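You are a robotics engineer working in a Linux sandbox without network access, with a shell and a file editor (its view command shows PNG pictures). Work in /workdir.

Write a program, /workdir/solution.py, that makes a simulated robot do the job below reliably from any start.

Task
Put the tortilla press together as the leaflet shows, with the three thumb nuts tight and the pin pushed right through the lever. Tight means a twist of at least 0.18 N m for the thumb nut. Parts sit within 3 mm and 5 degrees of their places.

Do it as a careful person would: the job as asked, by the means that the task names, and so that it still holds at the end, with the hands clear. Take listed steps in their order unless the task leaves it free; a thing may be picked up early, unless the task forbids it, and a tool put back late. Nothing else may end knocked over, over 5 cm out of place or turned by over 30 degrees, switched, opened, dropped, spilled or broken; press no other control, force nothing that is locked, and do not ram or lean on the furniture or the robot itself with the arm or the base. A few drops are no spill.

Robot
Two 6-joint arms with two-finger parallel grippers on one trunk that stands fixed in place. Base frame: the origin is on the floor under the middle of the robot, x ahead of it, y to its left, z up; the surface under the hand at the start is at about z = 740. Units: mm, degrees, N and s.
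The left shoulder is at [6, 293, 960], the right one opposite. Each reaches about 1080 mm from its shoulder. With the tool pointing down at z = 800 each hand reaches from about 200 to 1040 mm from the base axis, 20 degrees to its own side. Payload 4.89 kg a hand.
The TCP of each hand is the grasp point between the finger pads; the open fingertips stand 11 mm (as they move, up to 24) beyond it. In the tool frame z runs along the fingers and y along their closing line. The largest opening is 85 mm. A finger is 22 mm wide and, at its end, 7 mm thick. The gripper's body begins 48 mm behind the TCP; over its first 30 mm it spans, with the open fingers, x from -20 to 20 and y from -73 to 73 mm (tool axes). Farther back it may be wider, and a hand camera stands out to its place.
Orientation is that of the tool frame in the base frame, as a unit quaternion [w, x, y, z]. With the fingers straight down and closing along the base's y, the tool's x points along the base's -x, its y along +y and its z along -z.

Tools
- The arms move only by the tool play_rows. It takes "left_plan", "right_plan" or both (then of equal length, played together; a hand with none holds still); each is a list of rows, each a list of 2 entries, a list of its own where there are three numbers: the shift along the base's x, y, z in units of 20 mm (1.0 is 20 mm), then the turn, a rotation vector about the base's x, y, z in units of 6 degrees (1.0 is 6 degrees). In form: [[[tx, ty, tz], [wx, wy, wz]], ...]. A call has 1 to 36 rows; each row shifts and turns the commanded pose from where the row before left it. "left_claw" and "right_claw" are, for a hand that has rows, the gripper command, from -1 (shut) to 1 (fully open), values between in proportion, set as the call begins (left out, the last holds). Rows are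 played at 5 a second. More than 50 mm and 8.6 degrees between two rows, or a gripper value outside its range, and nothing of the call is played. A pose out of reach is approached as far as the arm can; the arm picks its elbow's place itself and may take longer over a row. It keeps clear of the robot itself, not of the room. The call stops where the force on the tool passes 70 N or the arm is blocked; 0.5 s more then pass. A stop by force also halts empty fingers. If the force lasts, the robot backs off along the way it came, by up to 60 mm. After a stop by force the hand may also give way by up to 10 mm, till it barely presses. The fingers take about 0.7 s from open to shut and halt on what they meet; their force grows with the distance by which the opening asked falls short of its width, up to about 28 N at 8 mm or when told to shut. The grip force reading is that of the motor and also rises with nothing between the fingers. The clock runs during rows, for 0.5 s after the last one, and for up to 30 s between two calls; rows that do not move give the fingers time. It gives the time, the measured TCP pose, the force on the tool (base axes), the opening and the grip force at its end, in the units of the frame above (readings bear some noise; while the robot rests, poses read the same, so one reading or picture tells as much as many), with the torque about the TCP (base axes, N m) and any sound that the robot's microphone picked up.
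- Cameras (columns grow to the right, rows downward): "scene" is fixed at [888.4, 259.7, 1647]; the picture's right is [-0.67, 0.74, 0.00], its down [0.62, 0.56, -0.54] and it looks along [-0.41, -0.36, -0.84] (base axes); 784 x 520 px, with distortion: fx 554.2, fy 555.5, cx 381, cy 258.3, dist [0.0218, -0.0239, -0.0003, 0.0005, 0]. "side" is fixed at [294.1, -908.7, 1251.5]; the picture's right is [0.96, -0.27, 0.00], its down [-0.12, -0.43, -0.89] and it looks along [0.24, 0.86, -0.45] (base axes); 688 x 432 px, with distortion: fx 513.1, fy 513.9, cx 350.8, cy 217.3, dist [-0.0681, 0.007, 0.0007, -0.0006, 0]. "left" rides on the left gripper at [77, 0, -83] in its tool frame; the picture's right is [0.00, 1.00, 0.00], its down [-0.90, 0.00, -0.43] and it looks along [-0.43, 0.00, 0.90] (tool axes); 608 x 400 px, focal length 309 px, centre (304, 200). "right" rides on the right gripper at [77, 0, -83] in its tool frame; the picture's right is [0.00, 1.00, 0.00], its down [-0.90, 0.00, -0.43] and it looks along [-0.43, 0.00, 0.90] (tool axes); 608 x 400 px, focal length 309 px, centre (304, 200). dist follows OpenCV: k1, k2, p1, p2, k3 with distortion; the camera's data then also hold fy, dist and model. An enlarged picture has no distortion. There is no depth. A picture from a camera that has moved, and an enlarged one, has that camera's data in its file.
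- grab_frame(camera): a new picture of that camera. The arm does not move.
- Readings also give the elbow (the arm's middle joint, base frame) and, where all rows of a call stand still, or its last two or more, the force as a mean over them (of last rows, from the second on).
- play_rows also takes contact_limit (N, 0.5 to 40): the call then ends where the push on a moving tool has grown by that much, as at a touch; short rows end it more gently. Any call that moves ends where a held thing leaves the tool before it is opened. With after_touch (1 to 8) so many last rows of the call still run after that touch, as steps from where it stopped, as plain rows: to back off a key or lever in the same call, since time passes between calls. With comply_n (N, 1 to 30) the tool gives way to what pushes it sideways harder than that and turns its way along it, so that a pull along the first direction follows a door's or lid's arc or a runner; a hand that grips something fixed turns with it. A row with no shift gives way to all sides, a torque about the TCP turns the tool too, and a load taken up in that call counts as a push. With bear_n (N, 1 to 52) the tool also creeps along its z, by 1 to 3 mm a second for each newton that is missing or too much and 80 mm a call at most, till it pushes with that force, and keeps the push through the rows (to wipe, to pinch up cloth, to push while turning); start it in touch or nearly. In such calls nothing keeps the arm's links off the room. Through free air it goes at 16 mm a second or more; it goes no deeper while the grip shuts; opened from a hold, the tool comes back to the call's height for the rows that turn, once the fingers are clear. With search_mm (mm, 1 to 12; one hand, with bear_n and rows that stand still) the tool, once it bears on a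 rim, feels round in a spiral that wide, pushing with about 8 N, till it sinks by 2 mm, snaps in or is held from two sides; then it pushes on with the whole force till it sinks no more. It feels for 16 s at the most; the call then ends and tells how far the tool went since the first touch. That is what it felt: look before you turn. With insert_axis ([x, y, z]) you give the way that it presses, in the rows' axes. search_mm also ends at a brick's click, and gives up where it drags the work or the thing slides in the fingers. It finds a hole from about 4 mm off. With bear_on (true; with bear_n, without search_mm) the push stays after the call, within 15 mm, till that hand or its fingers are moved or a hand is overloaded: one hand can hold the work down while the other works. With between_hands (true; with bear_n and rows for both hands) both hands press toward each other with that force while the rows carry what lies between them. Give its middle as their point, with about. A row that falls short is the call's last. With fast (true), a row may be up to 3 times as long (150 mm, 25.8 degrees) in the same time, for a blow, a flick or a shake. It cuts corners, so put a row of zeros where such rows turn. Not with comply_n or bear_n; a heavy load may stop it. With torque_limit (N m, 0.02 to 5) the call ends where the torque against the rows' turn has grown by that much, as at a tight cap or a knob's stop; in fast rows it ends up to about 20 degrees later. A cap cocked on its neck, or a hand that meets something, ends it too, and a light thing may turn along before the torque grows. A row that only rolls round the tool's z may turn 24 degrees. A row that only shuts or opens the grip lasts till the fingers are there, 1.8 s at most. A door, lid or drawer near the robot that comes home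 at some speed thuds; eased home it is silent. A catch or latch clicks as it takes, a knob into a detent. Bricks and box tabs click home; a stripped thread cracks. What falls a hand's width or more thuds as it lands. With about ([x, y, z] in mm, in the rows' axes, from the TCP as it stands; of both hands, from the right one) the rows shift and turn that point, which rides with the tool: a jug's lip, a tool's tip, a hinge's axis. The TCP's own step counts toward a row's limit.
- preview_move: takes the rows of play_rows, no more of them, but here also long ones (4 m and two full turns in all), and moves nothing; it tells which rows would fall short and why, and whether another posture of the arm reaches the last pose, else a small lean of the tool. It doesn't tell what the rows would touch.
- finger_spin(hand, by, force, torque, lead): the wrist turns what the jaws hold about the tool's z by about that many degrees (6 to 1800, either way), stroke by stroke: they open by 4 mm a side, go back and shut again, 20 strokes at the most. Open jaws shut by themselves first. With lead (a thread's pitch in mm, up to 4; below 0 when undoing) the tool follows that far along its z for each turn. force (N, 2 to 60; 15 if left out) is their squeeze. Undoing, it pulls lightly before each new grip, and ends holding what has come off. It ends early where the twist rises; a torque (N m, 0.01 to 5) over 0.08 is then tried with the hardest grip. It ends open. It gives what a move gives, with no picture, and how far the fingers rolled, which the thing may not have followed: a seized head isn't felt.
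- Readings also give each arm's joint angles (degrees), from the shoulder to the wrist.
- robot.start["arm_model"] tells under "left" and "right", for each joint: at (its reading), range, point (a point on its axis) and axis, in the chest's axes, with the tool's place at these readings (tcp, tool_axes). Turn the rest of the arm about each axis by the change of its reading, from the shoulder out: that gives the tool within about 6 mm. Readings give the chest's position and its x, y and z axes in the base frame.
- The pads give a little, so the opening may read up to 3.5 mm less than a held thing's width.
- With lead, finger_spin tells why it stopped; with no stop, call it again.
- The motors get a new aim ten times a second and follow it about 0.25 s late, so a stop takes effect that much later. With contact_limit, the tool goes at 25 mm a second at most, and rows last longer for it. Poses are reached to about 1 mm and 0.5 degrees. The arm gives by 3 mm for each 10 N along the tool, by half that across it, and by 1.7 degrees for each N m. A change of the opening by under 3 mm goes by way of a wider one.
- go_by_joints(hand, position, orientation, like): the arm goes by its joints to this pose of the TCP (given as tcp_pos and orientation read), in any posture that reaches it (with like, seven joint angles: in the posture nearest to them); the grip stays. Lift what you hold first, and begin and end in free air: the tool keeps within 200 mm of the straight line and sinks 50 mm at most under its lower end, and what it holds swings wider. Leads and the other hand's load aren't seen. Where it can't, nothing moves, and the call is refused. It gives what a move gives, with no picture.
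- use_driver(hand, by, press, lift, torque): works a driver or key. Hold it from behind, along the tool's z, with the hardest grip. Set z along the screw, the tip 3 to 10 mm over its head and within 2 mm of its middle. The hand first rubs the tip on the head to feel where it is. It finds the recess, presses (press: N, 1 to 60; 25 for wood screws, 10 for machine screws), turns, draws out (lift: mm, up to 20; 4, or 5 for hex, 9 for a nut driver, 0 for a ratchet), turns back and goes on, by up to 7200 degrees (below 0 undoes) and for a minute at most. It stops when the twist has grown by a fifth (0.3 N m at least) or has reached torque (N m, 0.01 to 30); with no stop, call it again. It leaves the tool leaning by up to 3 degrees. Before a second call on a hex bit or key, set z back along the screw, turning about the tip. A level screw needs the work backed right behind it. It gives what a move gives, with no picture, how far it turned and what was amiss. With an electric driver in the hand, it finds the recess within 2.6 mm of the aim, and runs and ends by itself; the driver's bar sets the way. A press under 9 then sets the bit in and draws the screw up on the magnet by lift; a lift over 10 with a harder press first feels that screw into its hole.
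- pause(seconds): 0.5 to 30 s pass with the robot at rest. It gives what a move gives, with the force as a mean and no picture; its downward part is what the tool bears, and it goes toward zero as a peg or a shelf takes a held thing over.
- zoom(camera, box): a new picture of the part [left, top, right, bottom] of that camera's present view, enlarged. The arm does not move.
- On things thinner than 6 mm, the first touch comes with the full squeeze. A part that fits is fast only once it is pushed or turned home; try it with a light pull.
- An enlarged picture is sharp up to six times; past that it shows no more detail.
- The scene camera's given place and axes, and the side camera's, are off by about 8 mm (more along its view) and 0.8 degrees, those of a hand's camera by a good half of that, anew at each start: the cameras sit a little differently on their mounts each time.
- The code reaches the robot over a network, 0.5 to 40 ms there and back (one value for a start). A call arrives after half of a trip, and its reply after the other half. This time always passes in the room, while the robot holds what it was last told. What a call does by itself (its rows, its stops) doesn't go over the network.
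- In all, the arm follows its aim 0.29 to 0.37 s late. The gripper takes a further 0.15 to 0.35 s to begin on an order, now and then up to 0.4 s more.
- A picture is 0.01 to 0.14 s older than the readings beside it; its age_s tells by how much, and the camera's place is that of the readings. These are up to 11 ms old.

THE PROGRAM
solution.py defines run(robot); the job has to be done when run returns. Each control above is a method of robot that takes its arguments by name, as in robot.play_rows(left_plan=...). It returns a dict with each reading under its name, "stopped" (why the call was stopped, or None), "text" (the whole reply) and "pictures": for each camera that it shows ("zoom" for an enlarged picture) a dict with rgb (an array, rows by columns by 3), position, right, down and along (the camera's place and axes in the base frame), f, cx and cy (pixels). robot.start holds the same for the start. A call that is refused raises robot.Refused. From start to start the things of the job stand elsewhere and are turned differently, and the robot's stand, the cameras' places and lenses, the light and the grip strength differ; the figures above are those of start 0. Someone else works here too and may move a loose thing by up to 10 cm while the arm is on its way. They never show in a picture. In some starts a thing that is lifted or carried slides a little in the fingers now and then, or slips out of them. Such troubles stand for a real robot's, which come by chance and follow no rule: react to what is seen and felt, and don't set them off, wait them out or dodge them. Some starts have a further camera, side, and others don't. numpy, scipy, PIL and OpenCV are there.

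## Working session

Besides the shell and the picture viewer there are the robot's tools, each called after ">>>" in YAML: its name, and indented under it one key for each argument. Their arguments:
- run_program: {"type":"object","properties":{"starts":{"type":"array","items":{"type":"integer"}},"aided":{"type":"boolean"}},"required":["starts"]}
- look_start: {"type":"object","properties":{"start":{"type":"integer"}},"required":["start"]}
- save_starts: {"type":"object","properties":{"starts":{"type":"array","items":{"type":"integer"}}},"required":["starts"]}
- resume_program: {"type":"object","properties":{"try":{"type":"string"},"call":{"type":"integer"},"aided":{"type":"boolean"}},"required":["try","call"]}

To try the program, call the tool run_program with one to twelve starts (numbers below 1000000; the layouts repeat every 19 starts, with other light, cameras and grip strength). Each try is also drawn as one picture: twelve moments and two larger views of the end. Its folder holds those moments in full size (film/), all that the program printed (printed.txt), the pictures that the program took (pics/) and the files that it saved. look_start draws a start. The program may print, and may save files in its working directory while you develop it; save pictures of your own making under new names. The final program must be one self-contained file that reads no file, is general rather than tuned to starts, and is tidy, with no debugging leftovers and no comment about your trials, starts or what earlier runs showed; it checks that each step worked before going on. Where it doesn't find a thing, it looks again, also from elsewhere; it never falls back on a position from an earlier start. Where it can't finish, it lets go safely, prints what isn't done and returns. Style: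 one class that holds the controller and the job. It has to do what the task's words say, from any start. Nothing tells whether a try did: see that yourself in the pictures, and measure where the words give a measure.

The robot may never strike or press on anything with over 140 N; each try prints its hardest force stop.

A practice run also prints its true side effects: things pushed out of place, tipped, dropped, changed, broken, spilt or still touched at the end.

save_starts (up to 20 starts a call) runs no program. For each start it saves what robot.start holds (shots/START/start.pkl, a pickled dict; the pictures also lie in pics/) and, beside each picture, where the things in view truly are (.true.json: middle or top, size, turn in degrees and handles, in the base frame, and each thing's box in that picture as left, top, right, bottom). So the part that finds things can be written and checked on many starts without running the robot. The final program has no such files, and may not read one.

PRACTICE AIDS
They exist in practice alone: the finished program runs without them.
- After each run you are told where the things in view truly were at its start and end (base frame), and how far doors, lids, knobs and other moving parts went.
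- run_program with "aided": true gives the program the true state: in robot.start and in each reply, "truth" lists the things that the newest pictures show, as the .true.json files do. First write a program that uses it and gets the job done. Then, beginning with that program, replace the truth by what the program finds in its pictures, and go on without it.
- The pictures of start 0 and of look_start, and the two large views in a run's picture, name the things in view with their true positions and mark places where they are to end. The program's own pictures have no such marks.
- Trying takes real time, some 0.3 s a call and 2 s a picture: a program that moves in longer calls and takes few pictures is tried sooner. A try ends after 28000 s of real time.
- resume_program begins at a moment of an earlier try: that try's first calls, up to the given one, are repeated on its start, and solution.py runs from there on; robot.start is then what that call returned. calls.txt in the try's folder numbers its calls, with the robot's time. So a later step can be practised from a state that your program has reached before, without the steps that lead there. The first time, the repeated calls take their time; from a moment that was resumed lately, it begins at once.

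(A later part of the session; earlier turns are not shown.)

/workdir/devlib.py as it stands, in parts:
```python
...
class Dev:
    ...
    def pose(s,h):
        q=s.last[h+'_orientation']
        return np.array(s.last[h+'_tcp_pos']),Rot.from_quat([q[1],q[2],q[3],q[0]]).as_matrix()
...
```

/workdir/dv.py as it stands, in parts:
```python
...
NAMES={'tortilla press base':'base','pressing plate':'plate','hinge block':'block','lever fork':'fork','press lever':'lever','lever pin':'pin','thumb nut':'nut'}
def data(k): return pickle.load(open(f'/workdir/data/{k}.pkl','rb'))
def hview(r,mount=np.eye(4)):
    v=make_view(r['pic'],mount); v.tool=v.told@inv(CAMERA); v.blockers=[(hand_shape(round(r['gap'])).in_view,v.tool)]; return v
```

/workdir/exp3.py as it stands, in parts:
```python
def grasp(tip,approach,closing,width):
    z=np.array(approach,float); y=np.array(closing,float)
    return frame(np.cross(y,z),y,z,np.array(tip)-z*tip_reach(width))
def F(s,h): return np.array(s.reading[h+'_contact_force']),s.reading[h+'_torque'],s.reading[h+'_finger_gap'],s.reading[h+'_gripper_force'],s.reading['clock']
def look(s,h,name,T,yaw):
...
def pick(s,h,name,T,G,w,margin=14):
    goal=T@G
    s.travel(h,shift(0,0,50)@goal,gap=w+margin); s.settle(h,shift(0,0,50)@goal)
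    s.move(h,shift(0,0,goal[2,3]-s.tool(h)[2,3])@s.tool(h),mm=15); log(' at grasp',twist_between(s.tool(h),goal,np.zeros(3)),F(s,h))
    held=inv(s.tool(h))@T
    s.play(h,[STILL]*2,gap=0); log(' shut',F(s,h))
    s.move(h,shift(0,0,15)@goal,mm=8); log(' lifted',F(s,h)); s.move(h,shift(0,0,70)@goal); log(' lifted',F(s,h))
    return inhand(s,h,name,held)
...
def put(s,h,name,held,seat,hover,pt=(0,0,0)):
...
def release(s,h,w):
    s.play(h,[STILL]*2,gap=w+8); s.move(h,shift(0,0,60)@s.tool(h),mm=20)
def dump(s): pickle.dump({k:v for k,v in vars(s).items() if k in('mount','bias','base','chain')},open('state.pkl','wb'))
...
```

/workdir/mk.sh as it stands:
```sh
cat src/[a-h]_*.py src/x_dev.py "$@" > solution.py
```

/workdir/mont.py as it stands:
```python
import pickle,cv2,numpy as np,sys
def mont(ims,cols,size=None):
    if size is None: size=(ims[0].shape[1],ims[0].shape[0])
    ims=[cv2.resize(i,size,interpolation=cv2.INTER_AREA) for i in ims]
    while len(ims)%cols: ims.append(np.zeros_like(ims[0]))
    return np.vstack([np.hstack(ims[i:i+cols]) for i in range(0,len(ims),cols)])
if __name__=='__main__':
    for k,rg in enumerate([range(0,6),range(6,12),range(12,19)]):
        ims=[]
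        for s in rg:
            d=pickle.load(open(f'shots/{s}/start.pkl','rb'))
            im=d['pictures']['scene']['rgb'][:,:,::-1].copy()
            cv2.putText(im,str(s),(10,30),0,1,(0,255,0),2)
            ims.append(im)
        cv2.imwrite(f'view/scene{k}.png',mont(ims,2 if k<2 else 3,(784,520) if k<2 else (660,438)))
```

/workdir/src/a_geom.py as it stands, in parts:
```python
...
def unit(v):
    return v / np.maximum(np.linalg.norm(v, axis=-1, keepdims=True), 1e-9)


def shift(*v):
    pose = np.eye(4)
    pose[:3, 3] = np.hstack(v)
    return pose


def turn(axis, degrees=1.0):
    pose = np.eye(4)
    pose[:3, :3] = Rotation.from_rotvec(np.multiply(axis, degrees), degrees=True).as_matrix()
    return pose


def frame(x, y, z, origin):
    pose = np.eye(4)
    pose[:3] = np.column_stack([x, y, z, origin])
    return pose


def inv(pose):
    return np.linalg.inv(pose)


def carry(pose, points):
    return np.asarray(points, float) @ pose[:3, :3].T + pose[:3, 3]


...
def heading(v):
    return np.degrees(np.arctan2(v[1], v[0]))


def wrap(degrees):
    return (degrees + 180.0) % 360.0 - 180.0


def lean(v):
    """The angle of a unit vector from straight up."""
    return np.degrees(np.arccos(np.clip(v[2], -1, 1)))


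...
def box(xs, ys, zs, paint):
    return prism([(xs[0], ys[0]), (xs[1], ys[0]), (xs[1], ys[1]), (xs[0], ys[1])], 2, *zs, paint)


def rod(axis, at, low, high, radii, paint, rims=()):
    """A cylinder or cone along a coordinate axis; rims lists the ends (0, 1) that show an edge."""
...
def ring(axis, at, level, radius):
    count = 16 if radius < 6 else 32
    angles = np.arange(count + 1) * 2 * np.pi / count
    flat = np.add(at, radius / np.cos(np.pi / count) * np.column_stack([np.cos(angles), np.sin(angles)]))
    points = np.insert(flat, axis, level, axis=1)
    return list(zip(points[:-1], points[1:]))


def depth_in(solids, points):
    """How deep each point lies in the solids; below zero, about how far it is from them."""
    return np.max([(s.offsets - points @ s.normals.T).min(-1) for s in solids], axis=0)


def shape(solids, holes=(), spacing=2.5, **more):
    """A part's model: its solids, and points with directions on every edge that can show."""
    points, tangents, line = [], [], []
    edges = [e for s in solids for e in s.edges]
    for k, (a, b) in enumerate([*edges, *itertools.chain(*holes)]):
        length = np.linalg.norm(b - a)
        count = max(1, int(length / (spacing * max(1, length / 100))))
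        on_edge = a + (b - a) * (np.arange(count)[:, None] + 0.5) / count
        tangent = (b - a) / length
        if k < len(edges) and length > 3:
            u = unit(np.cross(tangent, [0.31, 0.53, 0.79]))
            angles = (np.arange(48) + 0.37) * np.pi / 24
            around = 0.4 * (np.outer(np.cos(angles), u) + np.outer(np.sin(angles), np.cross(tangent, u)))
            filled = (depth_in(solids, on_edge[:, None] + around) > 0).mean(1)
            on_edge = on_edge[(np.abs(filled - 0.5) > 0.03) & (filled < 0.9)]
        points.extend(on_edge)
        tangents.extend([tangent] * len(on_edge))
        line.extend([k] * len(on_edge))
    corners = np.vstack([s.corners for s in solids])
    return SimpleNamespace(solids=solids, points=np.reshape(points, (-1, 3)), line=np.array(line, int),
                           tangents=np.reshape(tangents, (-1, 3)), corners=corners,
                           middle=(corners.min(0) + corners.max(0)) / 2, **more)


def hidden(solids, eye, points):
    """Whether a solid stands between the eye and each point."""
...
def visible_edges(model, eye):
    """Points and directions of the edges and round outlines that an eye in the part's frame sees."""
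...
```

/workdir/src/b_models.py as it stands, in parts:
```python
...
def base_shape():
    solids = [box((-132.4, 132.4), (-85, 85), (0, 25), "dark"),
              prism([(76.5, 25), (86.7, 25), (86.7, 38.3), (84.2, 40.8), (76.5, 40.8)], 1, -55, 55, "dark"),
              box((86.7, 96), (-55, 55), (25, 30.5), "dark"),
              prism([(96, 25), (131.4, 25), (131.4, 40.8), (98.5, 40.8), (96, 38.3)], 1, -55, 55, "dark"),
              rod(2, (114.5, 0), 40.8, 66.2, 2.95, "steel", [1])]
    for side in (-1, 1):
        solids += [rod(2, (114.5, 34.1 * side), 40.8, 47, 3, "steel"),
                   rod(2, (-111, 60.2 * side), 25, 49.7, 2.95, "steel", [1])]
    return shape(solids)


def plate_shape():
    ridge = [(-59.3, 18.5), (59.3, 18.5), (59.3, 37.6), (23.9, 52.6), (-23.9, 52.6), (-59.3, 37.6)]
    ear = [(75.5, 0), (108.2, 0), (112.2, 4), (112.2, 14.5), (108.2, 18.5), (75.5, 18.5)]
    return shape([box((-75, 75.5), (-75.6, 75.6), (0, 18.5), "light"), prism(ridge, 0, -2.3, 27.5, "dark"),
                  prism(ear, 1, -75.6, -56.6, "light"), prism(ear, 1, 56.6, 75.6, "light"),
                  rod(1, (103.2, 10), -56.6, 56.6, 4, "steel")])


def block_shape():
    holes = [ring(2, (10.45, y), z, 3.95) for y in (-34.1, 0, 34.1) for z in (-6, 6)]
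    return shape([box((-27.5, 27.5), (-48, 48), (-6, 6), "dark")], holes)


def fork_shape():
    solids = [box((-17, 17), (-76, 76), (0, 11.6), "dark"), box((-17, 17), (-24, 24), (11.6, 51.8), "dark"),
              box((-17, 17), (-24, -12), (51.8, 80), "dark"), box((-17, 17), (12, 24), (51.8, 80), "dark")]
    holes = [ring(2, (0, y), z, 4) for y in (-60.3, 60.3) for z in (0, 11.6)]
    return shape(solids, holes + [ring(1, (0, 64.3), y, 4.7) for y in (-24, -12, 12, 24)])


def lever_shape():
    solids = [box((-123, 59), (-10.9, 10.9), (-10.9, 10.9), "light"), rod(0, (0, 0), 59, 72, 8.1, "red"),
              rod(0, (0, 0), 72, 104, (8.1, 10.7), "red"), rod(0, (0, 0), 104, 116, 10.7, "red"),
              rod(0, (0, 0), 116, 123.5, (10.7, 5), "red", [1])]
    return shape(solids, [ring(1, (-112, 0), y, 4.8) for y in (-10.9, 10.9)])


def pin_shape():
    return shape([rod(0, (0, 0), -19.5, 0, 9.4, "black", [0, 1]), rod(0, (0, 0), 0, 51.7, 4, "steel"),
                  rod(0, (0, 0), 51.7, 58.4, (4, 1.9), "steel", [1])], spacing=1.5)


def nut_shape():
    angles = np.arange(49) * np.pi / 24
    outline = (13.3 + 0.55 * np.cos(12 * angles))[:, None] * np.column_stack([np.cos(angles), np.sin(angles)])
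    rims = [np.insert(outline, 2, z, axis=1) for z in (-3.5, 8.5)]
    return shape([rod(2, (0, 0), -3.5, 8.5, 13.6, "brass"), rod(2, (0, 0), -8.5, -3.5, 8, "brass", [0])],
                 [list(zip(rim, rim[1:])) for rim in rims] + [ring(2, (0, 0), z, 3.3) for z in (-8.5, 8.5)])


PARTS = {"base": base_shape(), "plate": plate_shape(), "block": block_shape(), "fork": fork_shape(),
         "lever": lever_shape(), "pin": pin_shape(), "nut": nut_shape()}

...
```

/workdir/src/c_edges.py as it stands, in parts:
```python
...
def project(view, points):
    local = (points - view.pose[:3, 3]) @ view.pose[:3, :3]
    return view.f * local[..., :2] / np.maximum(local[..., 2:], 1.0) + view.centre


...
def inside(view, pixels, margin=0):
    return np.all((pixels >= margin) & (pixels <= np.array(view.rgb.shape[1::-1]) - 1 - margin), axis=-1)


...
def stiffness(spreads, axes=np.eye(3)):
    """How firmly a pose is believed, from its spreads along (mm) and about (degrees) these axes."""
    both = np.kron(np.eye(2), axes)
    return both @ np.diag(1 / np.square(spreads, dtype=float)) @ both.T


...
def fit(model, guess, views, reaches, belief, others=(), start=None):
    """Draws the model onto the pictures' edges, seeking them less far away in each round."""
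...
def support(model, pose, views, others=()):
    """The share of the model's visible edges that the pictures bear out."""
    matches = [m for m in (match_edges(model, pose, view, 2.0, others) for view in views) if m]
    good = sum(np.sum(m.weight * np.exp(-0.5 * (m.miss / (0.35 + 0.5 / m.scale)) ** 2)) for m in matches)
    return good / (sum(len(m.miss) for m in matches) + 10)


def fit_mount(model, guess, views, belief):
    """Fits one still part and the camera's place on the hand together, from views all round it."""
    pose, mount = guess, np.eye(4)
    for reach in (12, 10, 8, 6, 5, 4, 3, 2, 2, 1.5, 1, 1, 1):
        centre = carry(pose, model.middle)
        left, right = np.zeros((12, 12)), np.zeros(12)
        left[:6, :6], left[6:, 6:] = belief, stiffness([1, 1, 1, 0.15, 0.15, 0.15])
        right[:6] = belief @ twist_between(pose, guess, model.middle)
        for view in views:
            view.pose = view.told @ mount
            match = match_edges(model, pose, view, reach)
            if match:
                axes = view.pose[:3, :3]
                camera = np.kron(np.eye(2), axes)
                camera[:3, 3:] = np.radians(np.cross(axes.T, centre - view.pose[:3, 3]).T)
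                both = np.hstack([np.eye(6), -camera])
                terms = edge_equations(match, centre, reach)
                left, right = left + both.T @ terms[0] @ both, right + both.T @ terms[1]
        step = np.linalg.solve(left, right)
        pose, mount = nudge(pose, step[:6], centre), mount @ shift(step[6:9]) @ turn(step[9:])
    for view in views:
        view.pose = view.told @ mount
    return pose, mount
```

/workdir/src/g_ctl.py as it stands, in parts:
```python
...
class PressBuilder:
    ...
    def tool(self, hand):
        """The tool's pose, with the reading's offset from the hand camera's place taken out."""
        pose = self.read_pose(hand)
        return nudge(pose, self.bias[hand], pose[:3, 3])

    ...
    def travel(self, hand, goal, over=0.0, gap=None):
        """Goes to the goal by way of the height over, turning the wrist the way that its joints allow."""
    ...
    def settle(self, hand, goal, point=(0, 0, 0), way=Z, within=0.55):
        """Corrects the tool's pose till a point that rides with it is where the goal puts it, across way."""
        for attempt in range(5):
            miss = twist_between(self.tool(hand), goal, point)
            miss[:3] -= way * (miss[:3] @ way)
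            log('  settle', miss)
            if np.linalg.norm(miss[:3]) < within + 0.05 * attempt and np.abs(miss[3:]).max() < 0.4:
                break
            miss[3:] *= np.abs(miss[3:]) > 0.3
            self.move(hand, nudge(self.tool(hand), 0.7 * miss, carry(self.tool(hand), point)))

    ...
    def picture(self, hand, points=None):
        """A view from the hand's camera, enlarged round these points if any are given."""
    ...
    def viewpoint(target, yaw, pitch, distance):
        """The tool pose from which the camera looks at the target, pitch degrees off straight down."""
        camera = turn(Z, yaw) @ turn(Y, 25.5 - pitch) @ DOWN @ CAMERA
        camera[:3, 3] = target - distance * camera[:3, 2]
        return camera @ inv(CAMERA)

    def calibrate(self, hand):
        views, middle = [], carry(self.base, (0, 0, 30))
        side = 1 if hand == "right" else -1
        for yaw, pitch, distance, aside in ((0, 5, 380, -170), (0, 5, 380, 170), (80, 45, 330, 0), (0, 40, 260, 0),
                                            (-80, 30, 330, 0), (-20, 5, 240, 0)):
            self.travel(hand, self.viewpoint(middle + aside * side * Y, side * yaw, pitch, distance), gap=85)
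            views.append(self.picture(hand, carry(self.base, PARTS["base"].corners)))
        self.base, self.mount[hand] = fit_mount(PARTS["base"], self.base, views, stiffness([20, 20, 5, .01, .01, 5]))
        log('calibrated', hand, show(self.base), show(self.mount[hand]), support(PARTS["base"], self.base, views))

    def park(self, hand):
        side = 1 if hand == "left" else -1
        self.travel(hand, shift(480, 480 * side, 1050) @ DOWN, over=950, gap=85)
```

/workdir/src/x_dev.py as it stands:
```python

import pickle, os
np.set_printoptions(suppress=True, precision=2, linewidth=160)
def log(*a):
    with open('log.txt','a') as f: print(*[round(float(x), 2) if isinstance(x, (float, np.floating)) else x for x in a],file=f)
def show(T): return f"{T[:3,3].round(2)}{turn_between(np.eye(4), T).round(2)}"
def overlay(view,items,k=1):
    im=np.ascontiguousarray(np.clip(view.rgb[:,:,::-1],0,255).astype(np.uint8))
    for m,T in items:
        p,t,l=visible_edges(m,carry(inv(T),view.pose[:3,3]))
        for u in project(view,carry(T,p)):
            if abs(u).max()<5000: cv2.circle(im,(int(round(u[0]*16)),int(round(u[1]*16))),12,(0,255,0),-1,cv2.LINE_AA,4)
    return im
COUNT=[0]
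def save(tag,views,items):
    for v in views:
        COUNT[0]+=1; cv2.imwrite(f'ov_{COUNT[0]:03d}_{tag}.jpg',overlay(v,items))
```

```bash
cd /workdir; cat > src/d_search.py <<'E'

# ---------------------------------------------------------------- finding parts

PAINTS = ("dark", "light", "pale", "red", "brass", "black", "grey")
EDGE_SPOTS, FACE_SPOTS = 48, 32


def grey_cast(rgb):
    """The colour that grey things take in this picture, against green."""
    colours = rgb[::4, ::4].reshape(-1, 3).astype(float)
    colours = colours[(colours.min(1) > 50) & (colours.max(1) < 245)]
    ratios, cast = np.log(colours / colours[:, 1:2]), np.zeros(3)
    for width in (0.15, 0.12, 0.1, 0.08, 0.06, 0.05, 0.05, 0.04, 0.04):
        weight = np.exp(-0.5 * np.sum((ratios - cast) ** 2, axis=1) / width ** 2)
        cast = weight @ ratios / (weight.sum() + 1e-9)
    return np.exp(cast)


def band(values, low, high, soft):
    return np.clip(np.minimum(values - low, high - values) / soft + 0.5, 0, 1)


def paint_maps(rgb, cast):
    """For each paint, how well each pixel's colour suits it."""
    hue, sat, value = cv2.split(cv2.cvtColor((rgb / cast / 255).astype(np.float32), cv2.COLOR_RGB2HSV))
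    hue = wrap(hue)
    glare = band(rgb[..., 1], 240, 300, 14) * np.maximum(band(hue, 52, 90, 6), band(rgb[..., 2], 235, 300, 20))
    maps = {"dark": band(hue, 5, 24, 5) * band(sat, 0.24, 2, 0.12),
            "light": band(hue, 22, 38, 5) * band(sat, 0.27, 2, 0.1),
            "pale": band(hue, 34, 70, 5) * band(sat, 0.14, 0.58, 0.08),
            "red": band(hue, -20, 6, 5) * band(sat, 0.45, 2, 0.15),
            "brass": np.maximum(band(hue, 31, 75, 5) * band(sat + 0.012 * np.maximum(hue - 45, 0), 0.64, 2, 0.12),
                                0.7 * glare),
            "black": band(value, -1, 0.28, 0.14) * band(sat * value, -1, 0.06, 0.04),
            "grey": band(sat, -1, 0.14, 0.08) * band(value, 0.15, 2, 0.1)}
    return np.dstack([maps[paint] for paint in PAINTS]).astype(np.float32)


def edge_distances(rgb):
    """For each of eight directions, each pixel's distance from an edge that runs that way."""
    light = np.log(rgb + 25)
    dx, dy = (cv2.Sobel(light, cv2.CV_32F, *order) * 250 for order in ((1, 0), (0, 1)))
    edges = cv2.Canny(dx.astype(np.int16), dy.astype(np.int16), 45, 80, L2gradient=True) > 0
    doubled = np.arctan2(2 * (dx * dy).sum(2), (dx * dx - dy * dy).sum(2))
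    layers = [~(edges & (np.cos(doubled - k * np.pi / 4) < -0.7)) for k in range(8)]
    return np.dstack([cv2.distanceTransform(layer.astype(np.uint8), cv2.DIST_L2, 3) for layer in layers])


def silhouette(view, solids, pose, grow=0):
    mask = np.zeros(view.rgb.shape[:2], np.uint8)
    for solid in solids:
        corners = carry(pose, solid.corners)
        if ((corners - view.pose[:3, 3]) @ view.pose[:3, 2]).min() > 5:
            cv2.fillConvexPoly(mask, cv2.convexHull(project(view, corners).round().astype(np.int32)), 1)
    return cv2.dilate(mask, np.ones((2 * grow + 1,) * 2, np.uint8)) > 0


def study(view):
    """Adds to a view what the search reads: paints, edges, and where the fingers leave it free."""
    if not hasattr(view, "paints"):
        view.paints, view.edges = paint_maps(view.rgb, view.cast), edge_distances(view.rgb).clip(0, 99)
        view.free = ~silhouette(view, *view.blockers[0], 3)
        view.free[[0, -1]] = view.free[:, [0, -1]] = False
    return view


@functools.cache
def aspects(name):
    """For each side from which a part can be seen: spots on its edges, next to them, and on its faces."""
    model, chance = PARTS[name], np.random.default_rng(0)
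    inner, paints = [], []
    solids = [s for s in model.solids if s.paint in PAINTS]
    for s in solids:
        low, high = s.corners.min(0), s.corners.max(0)
        points = chance.uniform(low, high, (int(np.sort(high - low)[1:].prod() / 25) + 30, 3))
        points = points[depth_in([s], points) > min(2, 0.2 * (high - low).min())]
        inner.extend(points)
        paints.extend([PAINTS.index(s.paint)] * len(points))
    order = np.concatenate([chance.permutation(np.flatnonzero(np.equal(paints, p)))[:120] for p in set(paints)])
    inner, paints = np.array(inner)[order], np.array(paints)[order]
    spots = np.zeros((7, 7, 7, 2 * EDGE_SPOTS + FACE_SPOTS, 3), np.float32)
    wanted = np.zeros((7, 7, 7, FACE_SPOTS), int)
    for side in itertools.product(range(-3, 4), repeat=3):
        if 2.1 < np.linalg.norm(side) < 3.9:
            eye = model.middle + 350 * unit(np.array(side, float))
            points, tangents, _ = visible_edges(model, eye)
            edge = np.linspace(0, len(points) - 1, EDGE_SPOTS).astype(int)
            seen = np.ones(len(inner), bool)
            for p in set(paints):
                seen[paints == p] = ~hidden([s for s in solids if s.paint != PAINTS[p]], eye, inner[paints == p])
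            face = np.flatnonzero(seen)[np.linspace(0, seen.sum() - 1, FACE_SPOTS).astype(int)]
            spots[side] = np.vstack([points[edge], points[edge] + tangents[edge], inner[face]])
            wanted[side] = paints[face]
    return spots, wanted, inner[paints == PAINTS.index(model.mark)]


def look_up(view, pixels):
    """The rows and columns of these pixels, held within the picture."""
    height, width = view.free.shape
    return (np.clip(pixels[..., 1] + 0.5, 0, height - 1).astype(int),
            np.clip(pixels[..., 0] + 0.5, 0, width - 1).astype(int))


def likeness(name, poses, views, slack):
    """How well each of many poses explains the views' edges, to within slack mm, and their colours."""
    if len(poses) > 1000:
        return np.concatenate([likeness(name, poses[k:k + 1000], views, slack) for k in range(0, len(poses), 1000)])
    spots, wanted, _ = aspects(name)
    sums, counts = np.zeros((2, len(poses))), np.zeros((2, len(poses)))
    for view in views:
        local = (inv(view.pose) @ poses).astype(np.float32)
        middles = local[:, :3, :3] @ PARTS[name].middle + local[:, :3, 3]
        near = inside(view, project(view, carry(view.pose, middles)), -60) & (middles[:, 2] > 40)
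        local, middles = local[near], middles[near]
        sides = tuple(np.round(-3 * unit(np.einsum("nji,nj->ni", local[:, :3, :3], middles))).astype(int).T)
        points = spots[sides] @ local[:, :3, :3].transpose(0, 2, 1) + local[:, None, :3, 3]
        pixels = points[..., :2] * (view.f / np.maximum(points[..., 2:], 1)) + view.centre.astype(np.float32)
        edge, ahead, face = np.split(pixels, [EDGE_SPOTS, 2 * EDGE_SPOTS], axis=1)
        way = np.round(np.arctan2(*(ahead - edge).T[::-1]).T * 8 / np.pi).astype(int) % 8
        edge, face = look_up(view, edge), look_up(view, face)
        fits = 1 / (1 + (view.edges[*edge, way] / (0.8 + slack * view.f / middles[:, 2:])) ** 2)
        for k, (values, free) in enumerate(((fits, view.free[edge]), (view.paints[*face, wanted[sides]], view.free[face]))):
            sums[k, near] += (values * free).mean(1)
            counts[k, near] += free.mean(1)
    edges, colours = (sums + 0.02) / (counts + 0.1)
    return edges * (0.25 + 0.75 * colours)


def scatter(poses, point, spreads, chance, axes=np.eye(3)):
    """The poses, each shifted and turned about a point of the part by chance."""
    twists = chance.normal(size=(len(poses), 2, 3)) * np.reshape(spreads, (2, 3)) @ axes.T
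    result = poses.copy()
    result[:, :3, :3] = Rotation.from_rotvec(twists[:, 1], degrees=True).as_matrix() @ poses[:, :3, :3]
    result[:, :3, 3] += twists[:, 0] + (poses[:, :3, :3] - result[:, :3, :3]) @ point
    return result


def apart(model, poses, pose):
    """How far each of the poses puts the part from where pose puts it, its symmetries allowed for."""
    probes = np.hstack([model.middle + np.diag(np.ptp(model.corners, axis=0)) / 2 * s for s in (-1, 1)]).reshape(-1, 3)
    placed = probes @ poses[..., :3, :3].swapaxes(-1, -2) + poses[..., None, :3, 3]
    return np.min([np.linalg.norm(placed - carry(pose @ same, probes), axis=-1).max(-1) for same in model.same], axis=0)


def best_of(model, poses, merits, count, spacing):
    """The best poses that differ from each other by more than spacing."""
    poses, chosen = poses[np.argsort(-merits)[:40 * count]], []
    while len(poses) and len(chosen) < count:
        chosen.append(poses[0])
        poses = poses[apart(model, poses, poses[0]) > spacing]
    return np.array(chosen)


def climb(name, poses, views, spreads, counts, axes=np.eye(3)):
    """Improves the best of the poses by ever finer random trials; counts tells how many go on each time."""
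    model, chance = PARTS[name], np.random.default_rng(0)
    size = np.ptp(model.corners, axis=0).max()
    slack = float(np.clip(size / 30, 1.5, 5))
    poses = best_of(model, poses, likeness(name, poses, views, slack), counts[0], 2.5 * slack)
    for count, fineness in zip(counts[1:], np.geomspace(1, 0.2, len(counts) - 1)):
        for _ in range(2):
            trials = scatter(np.repeat(poses, 40, axis=0), model.middle, np.multiply(spreads, fineness), chance, axes)
            trials[::40] = poses
            merits = likeness(name, trials, views, slack * fineness).reshape(-1, 40)
            poses = trials.reshape(-1, 40, 4, 4)[np.arange(len(poses)), merits.argmax(1)]
        poses = best_of(model, poses, merits.max(1), count, slack)
    return poses


def paint_seen(views, paint, points):
    """How well each point has this paint in the views that show it."""
    total, count = np.zeros(len(points)), np.zeros(len(points))
    for view in views:
        at = look_up(view, project(view, points))
        total += view.paints[*at, PAINTS.index(paint)] * view.free[at]
        count += view.free[at]
    return total / np.maximum(count, 1)


def resting_poses(name, places, count, ups):
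    """Poses in which the part rests one of these ways up, with its mark over one of the places."""
    model, chance = PARTS[name], np.random.default_rng(0)
    upright = np.array([Rotation.align_vectors([Z], [up])[0].as_matrix() for up in ups])
    turns = Rotation.from_rotvec(np.outer(chance.uniform(-np.pi, np.pi, count), Z)).as_matrix()
    turns = turns @ upright[chance.integers(len(ups), size=count)]
    marks, places = chance.choice(aspects(name)[2], count), chance.choice(places, count)
    poses = np.tile(np.eye(4), (count, 1, 1))
    poses[:, :3, :3] = turns
    poses[:, :3, 3] = places - np.einsum("nij,nj->ni", turns, marks)
    poses[:, 2, 3] = places[:, 2] - (turns[:, 2] @ model.corners.T).min(1)
    return poses
E
python3 - <<'E'
p='/workdir/src/b_models.py'; t=open(p).read()
t=t.replace('''rod(2, (-111, 60.2 * side), 25, 49.7, 2.95, "steel", [1])]
    return shape(solids)''','''rod(2, (-111, 60.2 * side), 25, 49.7, 2.95, "steel", [1])]
    return shape(solids, mark="dark")''')
t=t.replace('''rod(1, (103.2, 10), -56.6, 56.6, 4, "steel")])''','''rod(1, (103.2, 10), -56.6, 56.6, 4, "steel")], mark="dark")''')
t=t.replace('''(-6, 6), "dark")], holes)''','''(-6, 6), "dark")], holes, mark="dark", same=turns(X, 2))''')
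t=t.replace('''    return shape(solids, holes + [ring(1, (0, 64.3), y, 4.7) for y in (-24, -12, 12, 24)])''','''    holes += [ring(1, (0, 64.3), y, 4.7) for y in (-24, -12, 12, 24)]
    return shape(solids, holes, mark="dark", same=turns(Z, 2), ups=[Z, Z, X, unit(X + Z), unit(4 * Y - 3 * Z)])''')
t=t.replace('''    return shape(solids, [ring(1, (-112, 0), y, 4.8) for y in (-10.9, 10.9)])''','''    holes = [ring(1, (-112, 0), y, 4.8) for y in (-10.9, 10.9)]
    return shape(solids, holes, mark="red", same=turns(X, 2), ups=[Z, Y])''')
t=t.replace('''"steel", [1])], spacing=1.5)''','''"steel", [1])],
                 spacing=1.5, mark="black", same=turns(X, 24), ups=[Z, Z, Z, X])''')
t=t.replace('''[ring(2, (0, 0), z, 3.3) for z in (-8.5, 8.5)])
''','''[ring(2, (0, 0), z, 3.3) for z in (-8.5, 8.5)],
                 mark="brass", same=turns(Z, 12), ups=[Z, -Z, X])


def board_shape(width, posts):
    return shape([box((-160, 160), (-width / 2, width / 2), (0, 8), "pale"),
                  *(box((30, 50), (y - 4, y + 4), (8, 27), "pale") for y in posts)], mark="pale",
                 same=turns(Z, 1 if posts else 2))
''')
t=t.replace('''"nut": nut_shape()}''','''"nut": nut_shape(),
         "plain board": board_shape(210, ()), "notched board": board_shape(230, (30, 60))}''')
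open(p,'w').write(t)
p='/workdir/src/a_geom.py'; t=open(p).read()
t=t.replace('''def frame(x, y, z, origin):''','''def turns(axis, count):
    return [turn(axis, 360 * k / count) for k in range(count)]


def frame(x, y, z, origin):''')
t=t.replace('''def shape(solids, holes=(), spacing=2.5, **more):
    """A part's model: its solids, and points with directions on every edge that can show."""''','''def shape(solids, holes=(), spacing=2.5, same=(np.eye(4),), ups=(Z,), **more):
    """A part's model: its solids, and points with directions on every edge that can show.

    same lists the turns that leave it as it is, ups the ways up in which it can rest; mark is its telling paint.
    """''')
t=t.replace("corners.max(0)) / 2, **more)","corners.max(0)) / 2, same=same, ups=ups, **more)")
open(p,'w').write(t)
E
cat >> dv.py <<'E'
def survey(k,calibrated=True):
    d=data(k); cal=pickle.load(open('/workdir/cal0.pkl','rb')); vs=[]
    for h in ('right','left'):
        R=[r for r in d['rec'] if r['kind']=='survey' and r['hand']==h]; cast=grey_cast(R[1]['pic']['rgb'])
        for r in R:
            v=hview(r,cal[k,h][2] if calibrated else np.eye(4)); v.cast=cast; vs.append(study(v))
    return vs,d['truth'],cal[k,'right'][1]
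E
cat > t8.py <<'E'
from dv import *
ims=[]
col=np.array([(30,60,140),(60,160,255),(190,240,240),(0,0,255),(0,255,0),(255,0,255),(110,110,110)])
for k,i in ((0,0),(10,5),(18,5),(13,1),(16,1),(3,1)):
    v=survey(k)[0][i]
    a=(v.paints@col).clip(0,255).astype(np.uint8); a[v.edges.min(2)==0]=0; a[~v.free]//=3; ims.append(a)
cv2.imwrite('view/a.png',mont(ims,3))
E
python t8.py
```

```text
(no output)
```

View /workdir/view/a.png

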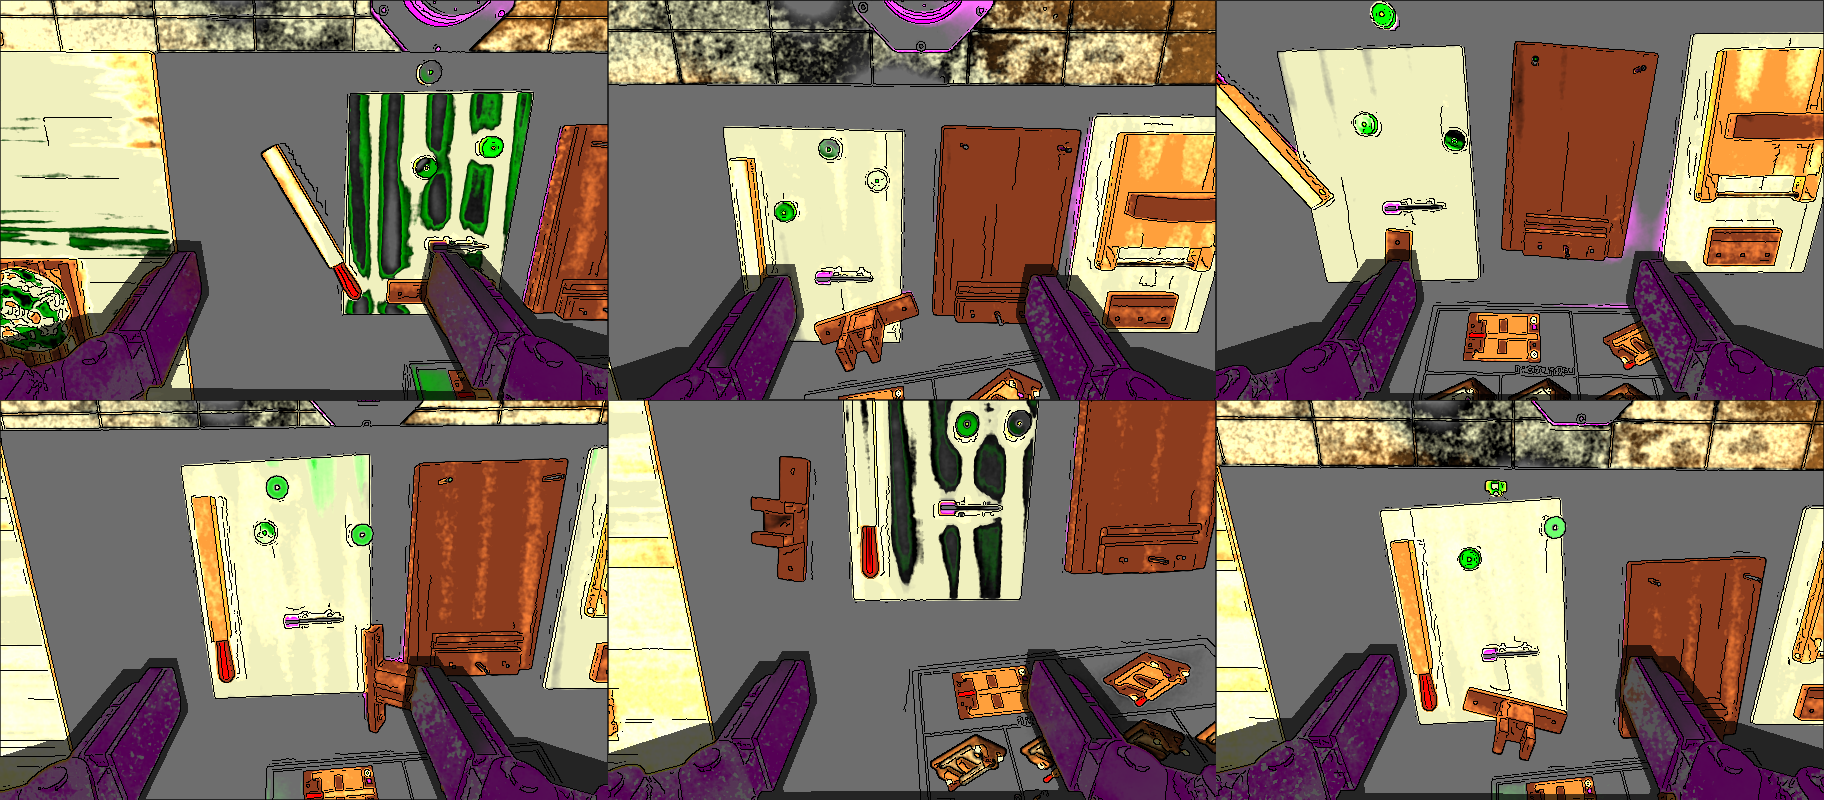

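```bash
cd /workdir; python3 - <<'E'
p='/workdir/src/d_search.py'; t=open(p).read()
t=t.replace('''    glare = band(rgb[..., 1], 240, 300, 14) * np.maximum(band(hue, 52, 90, 6), band(rgb[..., 2], 235, 300, 20))
''','''    glare = band(rgb[..., 1], 232, 300, 20)
''')
t=t.replace('''"light": band(hue, 22, 38, 5) * band(sat, 0.27, 2, 0.1),''','''"light": band(hue, 22, 38 + 12 * band(rgb[..., 0], 240, 300, 20), 5) * band(sat, 0.22, 2, 0.1),''')
t=t.replace('''"pale": band(hue, 34, 70, 5) * band(sat, 0.14, 0.58, 0.08),''','''"pale": np.maximum(band(hue, 34, 70, 5) * band(sat, 0.12, 0.58, 0.08), glare),''')
t=t.replace("0.7 * glare)","0.5 * glare)")
t+='''

def merit(name, pose, views, others=()):
    """How well one fitted pose is borne out, from 0 to 1."""
    return float(np.sqrt(likeness(name, pose[None], views, 0.8)[0] * support(PARTS[name], pose, views, others)))


def search(name, views, places, others=(), count=1):
    """The part's likeliest poses with their merits, best first. places are points on what it may rest on."""
    model = PARTS[name]
    size = np.ptp(model.corners, axis=0).max()
    mark = aspects(name)[2]
    height = min(np.median(mark[:, 2]) - model.corners[:, 2].min(), 40)
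    weight = paint_seen(views, model.mark, places + height * Z) ** 4 + 1e-9
    places = np.random.default_rng(0).choice(places, 4000, p=weight / weight.sum())
    poses = resting_poses(name, places, 6000 * len(model.ups), model.ups)
    tilt = 0.0 if "board" in name or name == "base" else 300 / size
    spreads = [size / 30, size / 30, 2.5 * (tilt > 0), tilt + 3 * (tilt > 0), tilt + 3 * (tilt > 0), 5 + tilt]
    poses = climb(name, poses, views, spreads, np.multiply(count, (40, 16, 8, 5, 4)))
    belief = stiffness(np.maximum(spreads, 0.01))
    poses = np.array([fit(model, pose, views, (3, 2, 1.5, 1), belief, others) for pose in poses])
    merits = np.array([merit(name, pose, views, others) for pose in poses])
    return [(merits[k], poses[k]) for k in np.argsort(-merits)]
'''
open(p,'w').write(t)
E
cat > t9.py <<'E'
from dv import *
NAMES.update({'plain parts board':'plain board','notched parts board':'notched board'})
names=sys.argv[1].split(',')
for k in (map(int,sys.argv[2].split(',')) if len(sys.argv)>2 else range(19)):
    vs,truth,base=survey(k); line=f'{k:2d}'
    g=np.mgrid[280:960:4,-560:520:4].reshape(2,-1).T.astype(float)
    for name in names:
        t0=time.time(); M=PARTS[name]
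        pl=np.vstack([np.c_[g,np.full(len(g),z)] for z in ((740,) if name=='base' or 'board' in name else (740,748))])
        if name!='base': pl=pl[depth_in(PARTS['base'].solids[:1],carry(inv(base),pl*[1,1,0]+750*Z))<0]
        R=search(name,vs,pl,count=3 if name=='nut' else 1)
        tr=[t for t in truth if NAMES.get(t['name'])==name]
        def err(T):
            c=carry(T,M.corners); c=(c.min(0)+c.max(0))/2 if name=='xx' else carry(T,M.middle)
            return min(np.linalg.norm(c-t['centre']) for t in tr)
        good=[];bad=[]
        for m,T in R:
            if err(T)<6 and not any(np.linalg.norm(T[:3,3]-G[:3,3])<15 for _,G in good): good.append((m,T))
            elif err(T)>=15: bad.append(m)
        ok=len(good)==len(tr) and good[-1][0]>max(bad+[0]) and err(R[0][1])<6
        line+=f" | {name[:5]} {'' if ok else 'FAIL'} "+' '.join(f'{m:.2f}(e{err(T):.0f},t{lean(T[:3,2]):.0f})' for m,T in good)+f' /{max(bad+[0]):.2f} {time.time()-t0:.1f}s'
    print(line,flush=True)
E
python t9.py "base,plate,block,fork" > /tmp/a.txt & python t9.py "lever,pin,nut" > /tmp/b.txt; wait; cat /tmp/a.txt /tmp/b.txt
```

```text
 0 | base  0.57(e1,t0) /0.00 1.1s | plate  0.61(e2,t0) /0.00 1.1s | block  0.64(e2,t7) /0.00 0.6s | fork  0.66(e2,t0) /0.00 1.5s
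 1 | base  0.62(e1,t0) /0.00 0.6s | plate  0.59(e3,t1) /0.00 0.8s | block  0.65(e3,t4) /0.00 0.6s | fork  0.68(e3,t1) /0.00 1.4s
 2 | base  0.58(e1,t0) /0.00 0.7s | plate  0.67(e3,t0) /0.00 0.7s | block  0.71(e3,t1) /0.00 0.5s | fork  0.66(e3,t2) /0.00 1.5s
 3 | base  0.68(e2,t0) /0.41 1.3s | plate  0.72(e4,t1) /0.00 0.8s | block  0.81(e2,t1) /0.00 0.8s | fork  0.74(e3,t0) /0.00 1.6s
 4 | base  0.61(e0,t0) /0.00 0.7s | plate  0.69(e3,t1) /0.00 0.8s | block  0.71(e2,t1) /0.00 0.6s | fork  0.71(e3,t1) /0.00 1.5s
 5 | base  0.67(e1,t0) /0.37 1.0s | plate  0.64(e2,t1) /0.00 0.7s | block  0.72(e2,t2) /0.00 0.6s | fork  0.67(e6,t88) /0.51 1.4s
 6 | base  0.63(e0,t0) /0.00 0.6s | plate  0.69(e3,t1) /0.00 0.7s | block  0.77(e3,t1) /0.00 0.5s | fork  0.71(e4,t0) /0.00 1.2s
 7 | base  0.58(e1,t0) /0.00 0.5s | plate  0.69(e2,t0) /0.00 0.7s | block  0.68(e2,t5) /0.00 0.6s | fork  0.70(e2,t0) /0.00 1.4s
 8 | base  0.57(e1,t0) /0.00 0.6s | plate  0.55(e3,t2) /0.00 0.8s | block  0.63(e5,t1) /0.00 0.6s | fork  0.61(e2,t1) /0.00 1.4s
 9 | base  0.69(e1,t0) /0.00 0.5s | plate  0.67(e3,t1) /0.00 0.6s | block  0.73(e2,t1) /0.00 0.5s | fork  0.75(e2,t0) /0.00 1.4s
10 | base  0.60(e1,t0) /0.00 0.6s | plate  0.67(e2,t0) /0.00 0.6s | block  0.74(e3,t1) /0.00 0.5s | fork  0.68(e2,t0) /0.00 1.2s
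11 | base  0.55(e0,t0) /0.00 0.6s | plate  0.58(e1,t1) /0.00 0.8s | block  0.61(e5,t5) /0.00 0.5s | fork FAIL 0.49(e4,t3) /0.00 1.5s
12 | base  0.67(e0,t0) /0.00 0.6s | plate  0.66(e3,t1) /0.00 0.8s | block  0.72(e3,t2) /0.00 0.6s | fork  0.72(e2,t1) /0.00 1.4s
13 | base  0.65(e0,t0) /0.00 0.6s | plate  0.67(e2,t1) /0.00 0.8s | block FAIL 0.68(e1,t2) /0.00 0.6s | fork  0.60(e3,t55) /0.00 1.4s
14 | base  0.70(e0,t0) /0.00 0.6s | plate  0.69(e2,t1) /0.00 0.6s | block  0.75(e3,t2) /0.00 0.8s | fork  0.72(e2,t1) /0.00 1.3s
15 | base  0.63(e1,t0) /0.00 0.5s | plate  0.64(e3,t1) /0.00 0.8s | block  0.73(e2,t1) /0.00 0.6s | fork  0.77(e2,t5) /0.00 1.4s
16 | base  0.64(e1,t0) /0.00 0.5s | plate  0.59(e4,t1) /0.00 0.7s | block  0.68(e3,t3) /0.00 0.5s | fork  0.67(e4,t0) /0.00 1.1s
17 | base  0.62(e1,t0) /0.00 0.5s | plate  0.68(e4,t1) /0.00 0.8s | block  0.73(e3,t1) /0.00 0.6s | fork  0.70(e3,t1) /0.00 1.4s
18 | base  0.64(e1,t0) /0.00 0.6s | plate  0.66(e2,t1) /0.00 0.6s | block  0.69(e2,t3) /0.00 0.5s | fork  0.73(e2,t1) /0.00 1.3s
 0 | lever  0.70(e5,t2) /0.00 1.1s | pin FAIL  /0.46 1.1s | nut  0.56(e3,t5) 0.53(e3,t6) 0.53(e3,t7) /0.00 2.6s
 1 | lever  0.59(e1,t88) /0.00 0.7s | pin FAIL  /0.59 1.1s | nut FAIL 0.62(e2,t2) /0.00 2.4s
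 2 | lever  0.73(e3,t0) /0.00 0.7s | pin FAIL  /0.53 1.2s | nut FAIL 0.60(e1,t3) /0.00 3.1s
 3 | lever  0.77(e2,t0) /0.00 1.0s | pin FAIL  /0.45 1.2s | nut FAIL 0.69(e2,t0) /0.00 2.3s
 4 | lever  0.60(e1,t4) /0.00 0.7s | pin FAIL  /0.49 0.9s | nut FAIL 0.71(e1,t5) 0.66(e2,t4) /0.00 2.6s
 5 | lever  0.70(e3,t1) /0.00 0.7s | pin FAIL  /0.51 1.0s | nut  0.73(e3,t4) 0.72(e3,t4) 0.70(e3,t7) /0.00 2.2s
 6 | lever  0.77(e4,t89) /0.00 0.7s | pin  0.57(e6,t16) /0.48 1.0s | nut FAIL 0.68(e3,t5) 0.67(e3,t5) /0.00 2.2s
 7 | lever  0.73(e3,t89) /0.00 0.8s | pin FAIL  /0.58 1.1s | nut  0.60(e2,t3) 0.60(e3,t8) 0.59(e2,t3) /0.00 2.2s
 8 | lever  0.64(e2,t2) /0.00 0.6s | pin  0.45(e5,t10) /0.00 1.0s | nut FAIL 0.63(e4,t6) /0.00 1.9s
 9 | lever  0.71(e2,t3) /0.00 0.6s | pin FAIL  /0.46 0.8s | nut FAIL 0.68(e3,t4) /0.00 1.9s
10 | lever  0.67(e1,t1) /0.00 0.7s | pin FAIL  /0.43 0.9s | nut FAIL 0.63(e1,t2) 0.59(e2,t3) /0.00 2.2s
11 | lever  0.66(e3,t1) /0.00 0.8s | pin FAIL  /0.51 0.9s | nut FAIL 0.58(e3,t5) 0.58(e2,t5) /0.00 2.1s
12 | lever  0.75(e2,t0) /0.00 0.8s | pin FAIL  /0.57 1.0s | nut FAIL 0.68(e3,t4) 0.66(e2,t7) /0.00 2.5s
13 | lever  0.60(e4,t0) /0.00 0.7s | pin FAIL 0.49(e3,t3) /0.53 0.9s | nut FAIL 0.58(e2,t7) /0.00 2.5s
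14 | lever  0.79(e1,t0) /0.00 0.7s | pin FAIL  /0.54 0.9s | nut FAIL 0.67(e3,t3) 0.63(e2,t3) /0.00 2.2s
15 | lever  0.77(e3,t0) /0.00 0.7s | pin FAIL  /0.46 0.9s | nut FAIL 0.62(e4,t6) 0.61(e4,t3) /0.00 2.5s
16 | lever  0.55(e3,t90) /0.00 0.8s | pin  0.43(e3,t5) /0.43 1.1s | nut  0.49(e6,t5) 0.48(e4,t2) 0.45(e1,t4) /0.00 2.2s
17 | lever  0.62(e4,t1) /0.00 0.6s | pin FAIL  /0.63 0.9s | nut FAIL 0.59(e3,t7) 0.57(e3,t2) /0.00 2.0s
18 | lever  0.69(e1,t2) /0.00 0.5s | pin FAIL  /0.54 0.9s | nut FAIL 0.65(e3,t1) /0.00 2.0s
```

```bash
cd /workdir; python3 - <<'E'
p='/workdir/src/g_ctl.py'; t=open(p).read()
t=t.replace('''        for yaw, pitch, distance, aside in ((0, 5, 380, -170), (0, 5, 380, 170), (80, 45, 330, 0), (0, 40, 260, 0),
                                            (-80, 30, 330, 0), (-20, 5, 240, 0)):
            self.travel(hand, self.viewpoint(middle + aside * side * Y, side * yaw, pitch, distance), gap=85)''','''        for yaw, pitch, distance in ((0, 15, 330), (80, 40, 300), (50, 10, 250), (0, 40, 260), (-50, 10, 250), (-80, 30, 300)):
            self.travel(hand, self.viewpoint(middle, side * yaw, pitch, distance), gap=85)''')
t=t.replace("np.abs(miss[3:]).max() < 0.4","np.abs(miss[3:]).max() < 0.47")
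open(p,'w').write(t)
p='/workdir/src/c_edges.py'; t=open(p).read()
t=t.replace("for reach in (12, 10, 8, 6, 5, 4, 3, 2, 2, 1.5, 1, 1, 1):","for reach in (12, 12, 10, 10, 8, 8, 6, 6, 5, 4, 3, 2, 2, 2, 1.5, 1, 1, 1, 1):").replace("stiffness([1, 1, 1, 0.15, 0.15, 0.15])","stiffness([4, 4, 4, 0.6, 0.6, 0.6])")
open(p,'w').write(t)
E
cat > exp3a.py <<'E'
def run(robot):
    s=PressBuilder(robot)
    s.base=shift(493,16,740)@turn(Z,-1)
    s.park('right'); s.calibrate('left'); dump(s)
    h='left'
    T=look(s,h,'plate',shift(447,253,748)@turn(Z,2)@shift(-18.5,0,0),-60)
    held=pick(s,h,'plate',T,grasp((12.6,0,24),-Z,X,30),30)
    put(s,h,'plate',held,shift(-11.85,0,25),20); release(s,h,30)
    T=look(s,h,'block',shift(609,258,754)@turn(Z,2),-60)
    held=pick(s,h,'block',T,grasp((0,0,-4),-Z,X,55),55)
    put(s,h,'block',held,shift(104.05,0,46.8),29); release(s,h,55)
    s.park(h); h='right'; s.calibrate('right'); dump(s)
    T=look(s,h,'nut',shift(424,-234,756.5),0)
    T=shift(T[:3,3])@turn(Z,(heading(T[:3,0])+15)%30-15)
    held=pick(s,h,'nut',T,grasp((0,0,-4),-Z,Y,27),27)
    put(s,h,'nut',held,shift(114.5,0,74.7),4)
    s.picture(h,carry(s.base,[(100,-25,55),(130,25,90)]))
    for k in range(3):
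        r=robot.finger_spin(hand=h,by=360,force=15,lead=1.0,torque=0.25); s.reading=r
        log('spin',r['text'].split('\n')[0][:400],[l for l in r['text'].split('\n') if 'left' not in l and 'right' not in l and 'chest' not in l],show(inv(s.base)@s.tool(h)),F(s,h))
        s.picture(h,carry(s.base,[(100,-25,55),(130,25,90)]))
E
sh mk.sh exp3.py exp3a.py
```

```text
(no output)
```

>>> run_program:
  starts: [21]
  aided: true

```text
start 21: the program ran to its end; ended at 154 s after 98 calls; force stops 0; side effects: none; picture: runs/012_start21/film.png
truly, at the start (base frame, mm): tortilla press base middle [493.0, 16.0, 773.0], turned -91.0 degrees; pressing plate middle [447.0, 253.0, 774.0], turned -88.0 degrees; hinge block middle [609.0, 258.0, 754.0], turned -88.0 degrees; lever fork middle [616.0, -195.0, 788.0], turned -90.0 degrees; press lever middle [548.0, -396.0, 751.0], turned -100.0 degrees; lever pin middle [540.0, -183.0, 766.0], turned -180.0 degrees; thumb nut middle [494.0, -115.0, 756.0], turned 7.0 degrees; thumb nut middle [424.0, -234.0, 756.0], turned -105.0 degrees; thumb nut middle [358.0, -204.0, 756.0], turned -85.0 degrees; plain parts board middle [494.0, 254.0, 744.0], turned -88.0 degrees; press leaflet middle [817.0, -36.0, 873.0], turned -99.0 degrees; notched parts board middle [501.0, -220.0, 753.0], turned -90.0 degrees
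truly, at the end (base frame, mm): tortilla press base middle [492.0, 16.0, 773.0], turned -91.0 degrees; pressing plate middle [498.0, 16.0, 791.0], turned -91.0 degrees; hinge block middle [581.0, 23.0, 801.0], turned -107.0 degrees; lever fork middle [616.0, -195.0, 788.0], turned -90.0 degrees; press lever middle [548.0, -396.0, 751.0], turned -100.0 degrees; lever pin middle [540.0, -183.0, 766.0], turned -180.0 degrees; thumb nut middle [494.0, -115.0, 756.0], turned 7.0 degrees; thumb nut middle [636.0, 132.0, 748.0], turned -3.0 degrees; thumb nut middle [358.0, -204.0, 756.0], turned -85.0 degrees; press leaflet middle [817.0, -36.0, 873.0], turned -99.0 degrees; notched parts board middle [501.0, -220.0, 753.0], turned -90.0 degrees; plain parts board middle [494.0, 254.0, 744.0], turned -88.0 degrees
```

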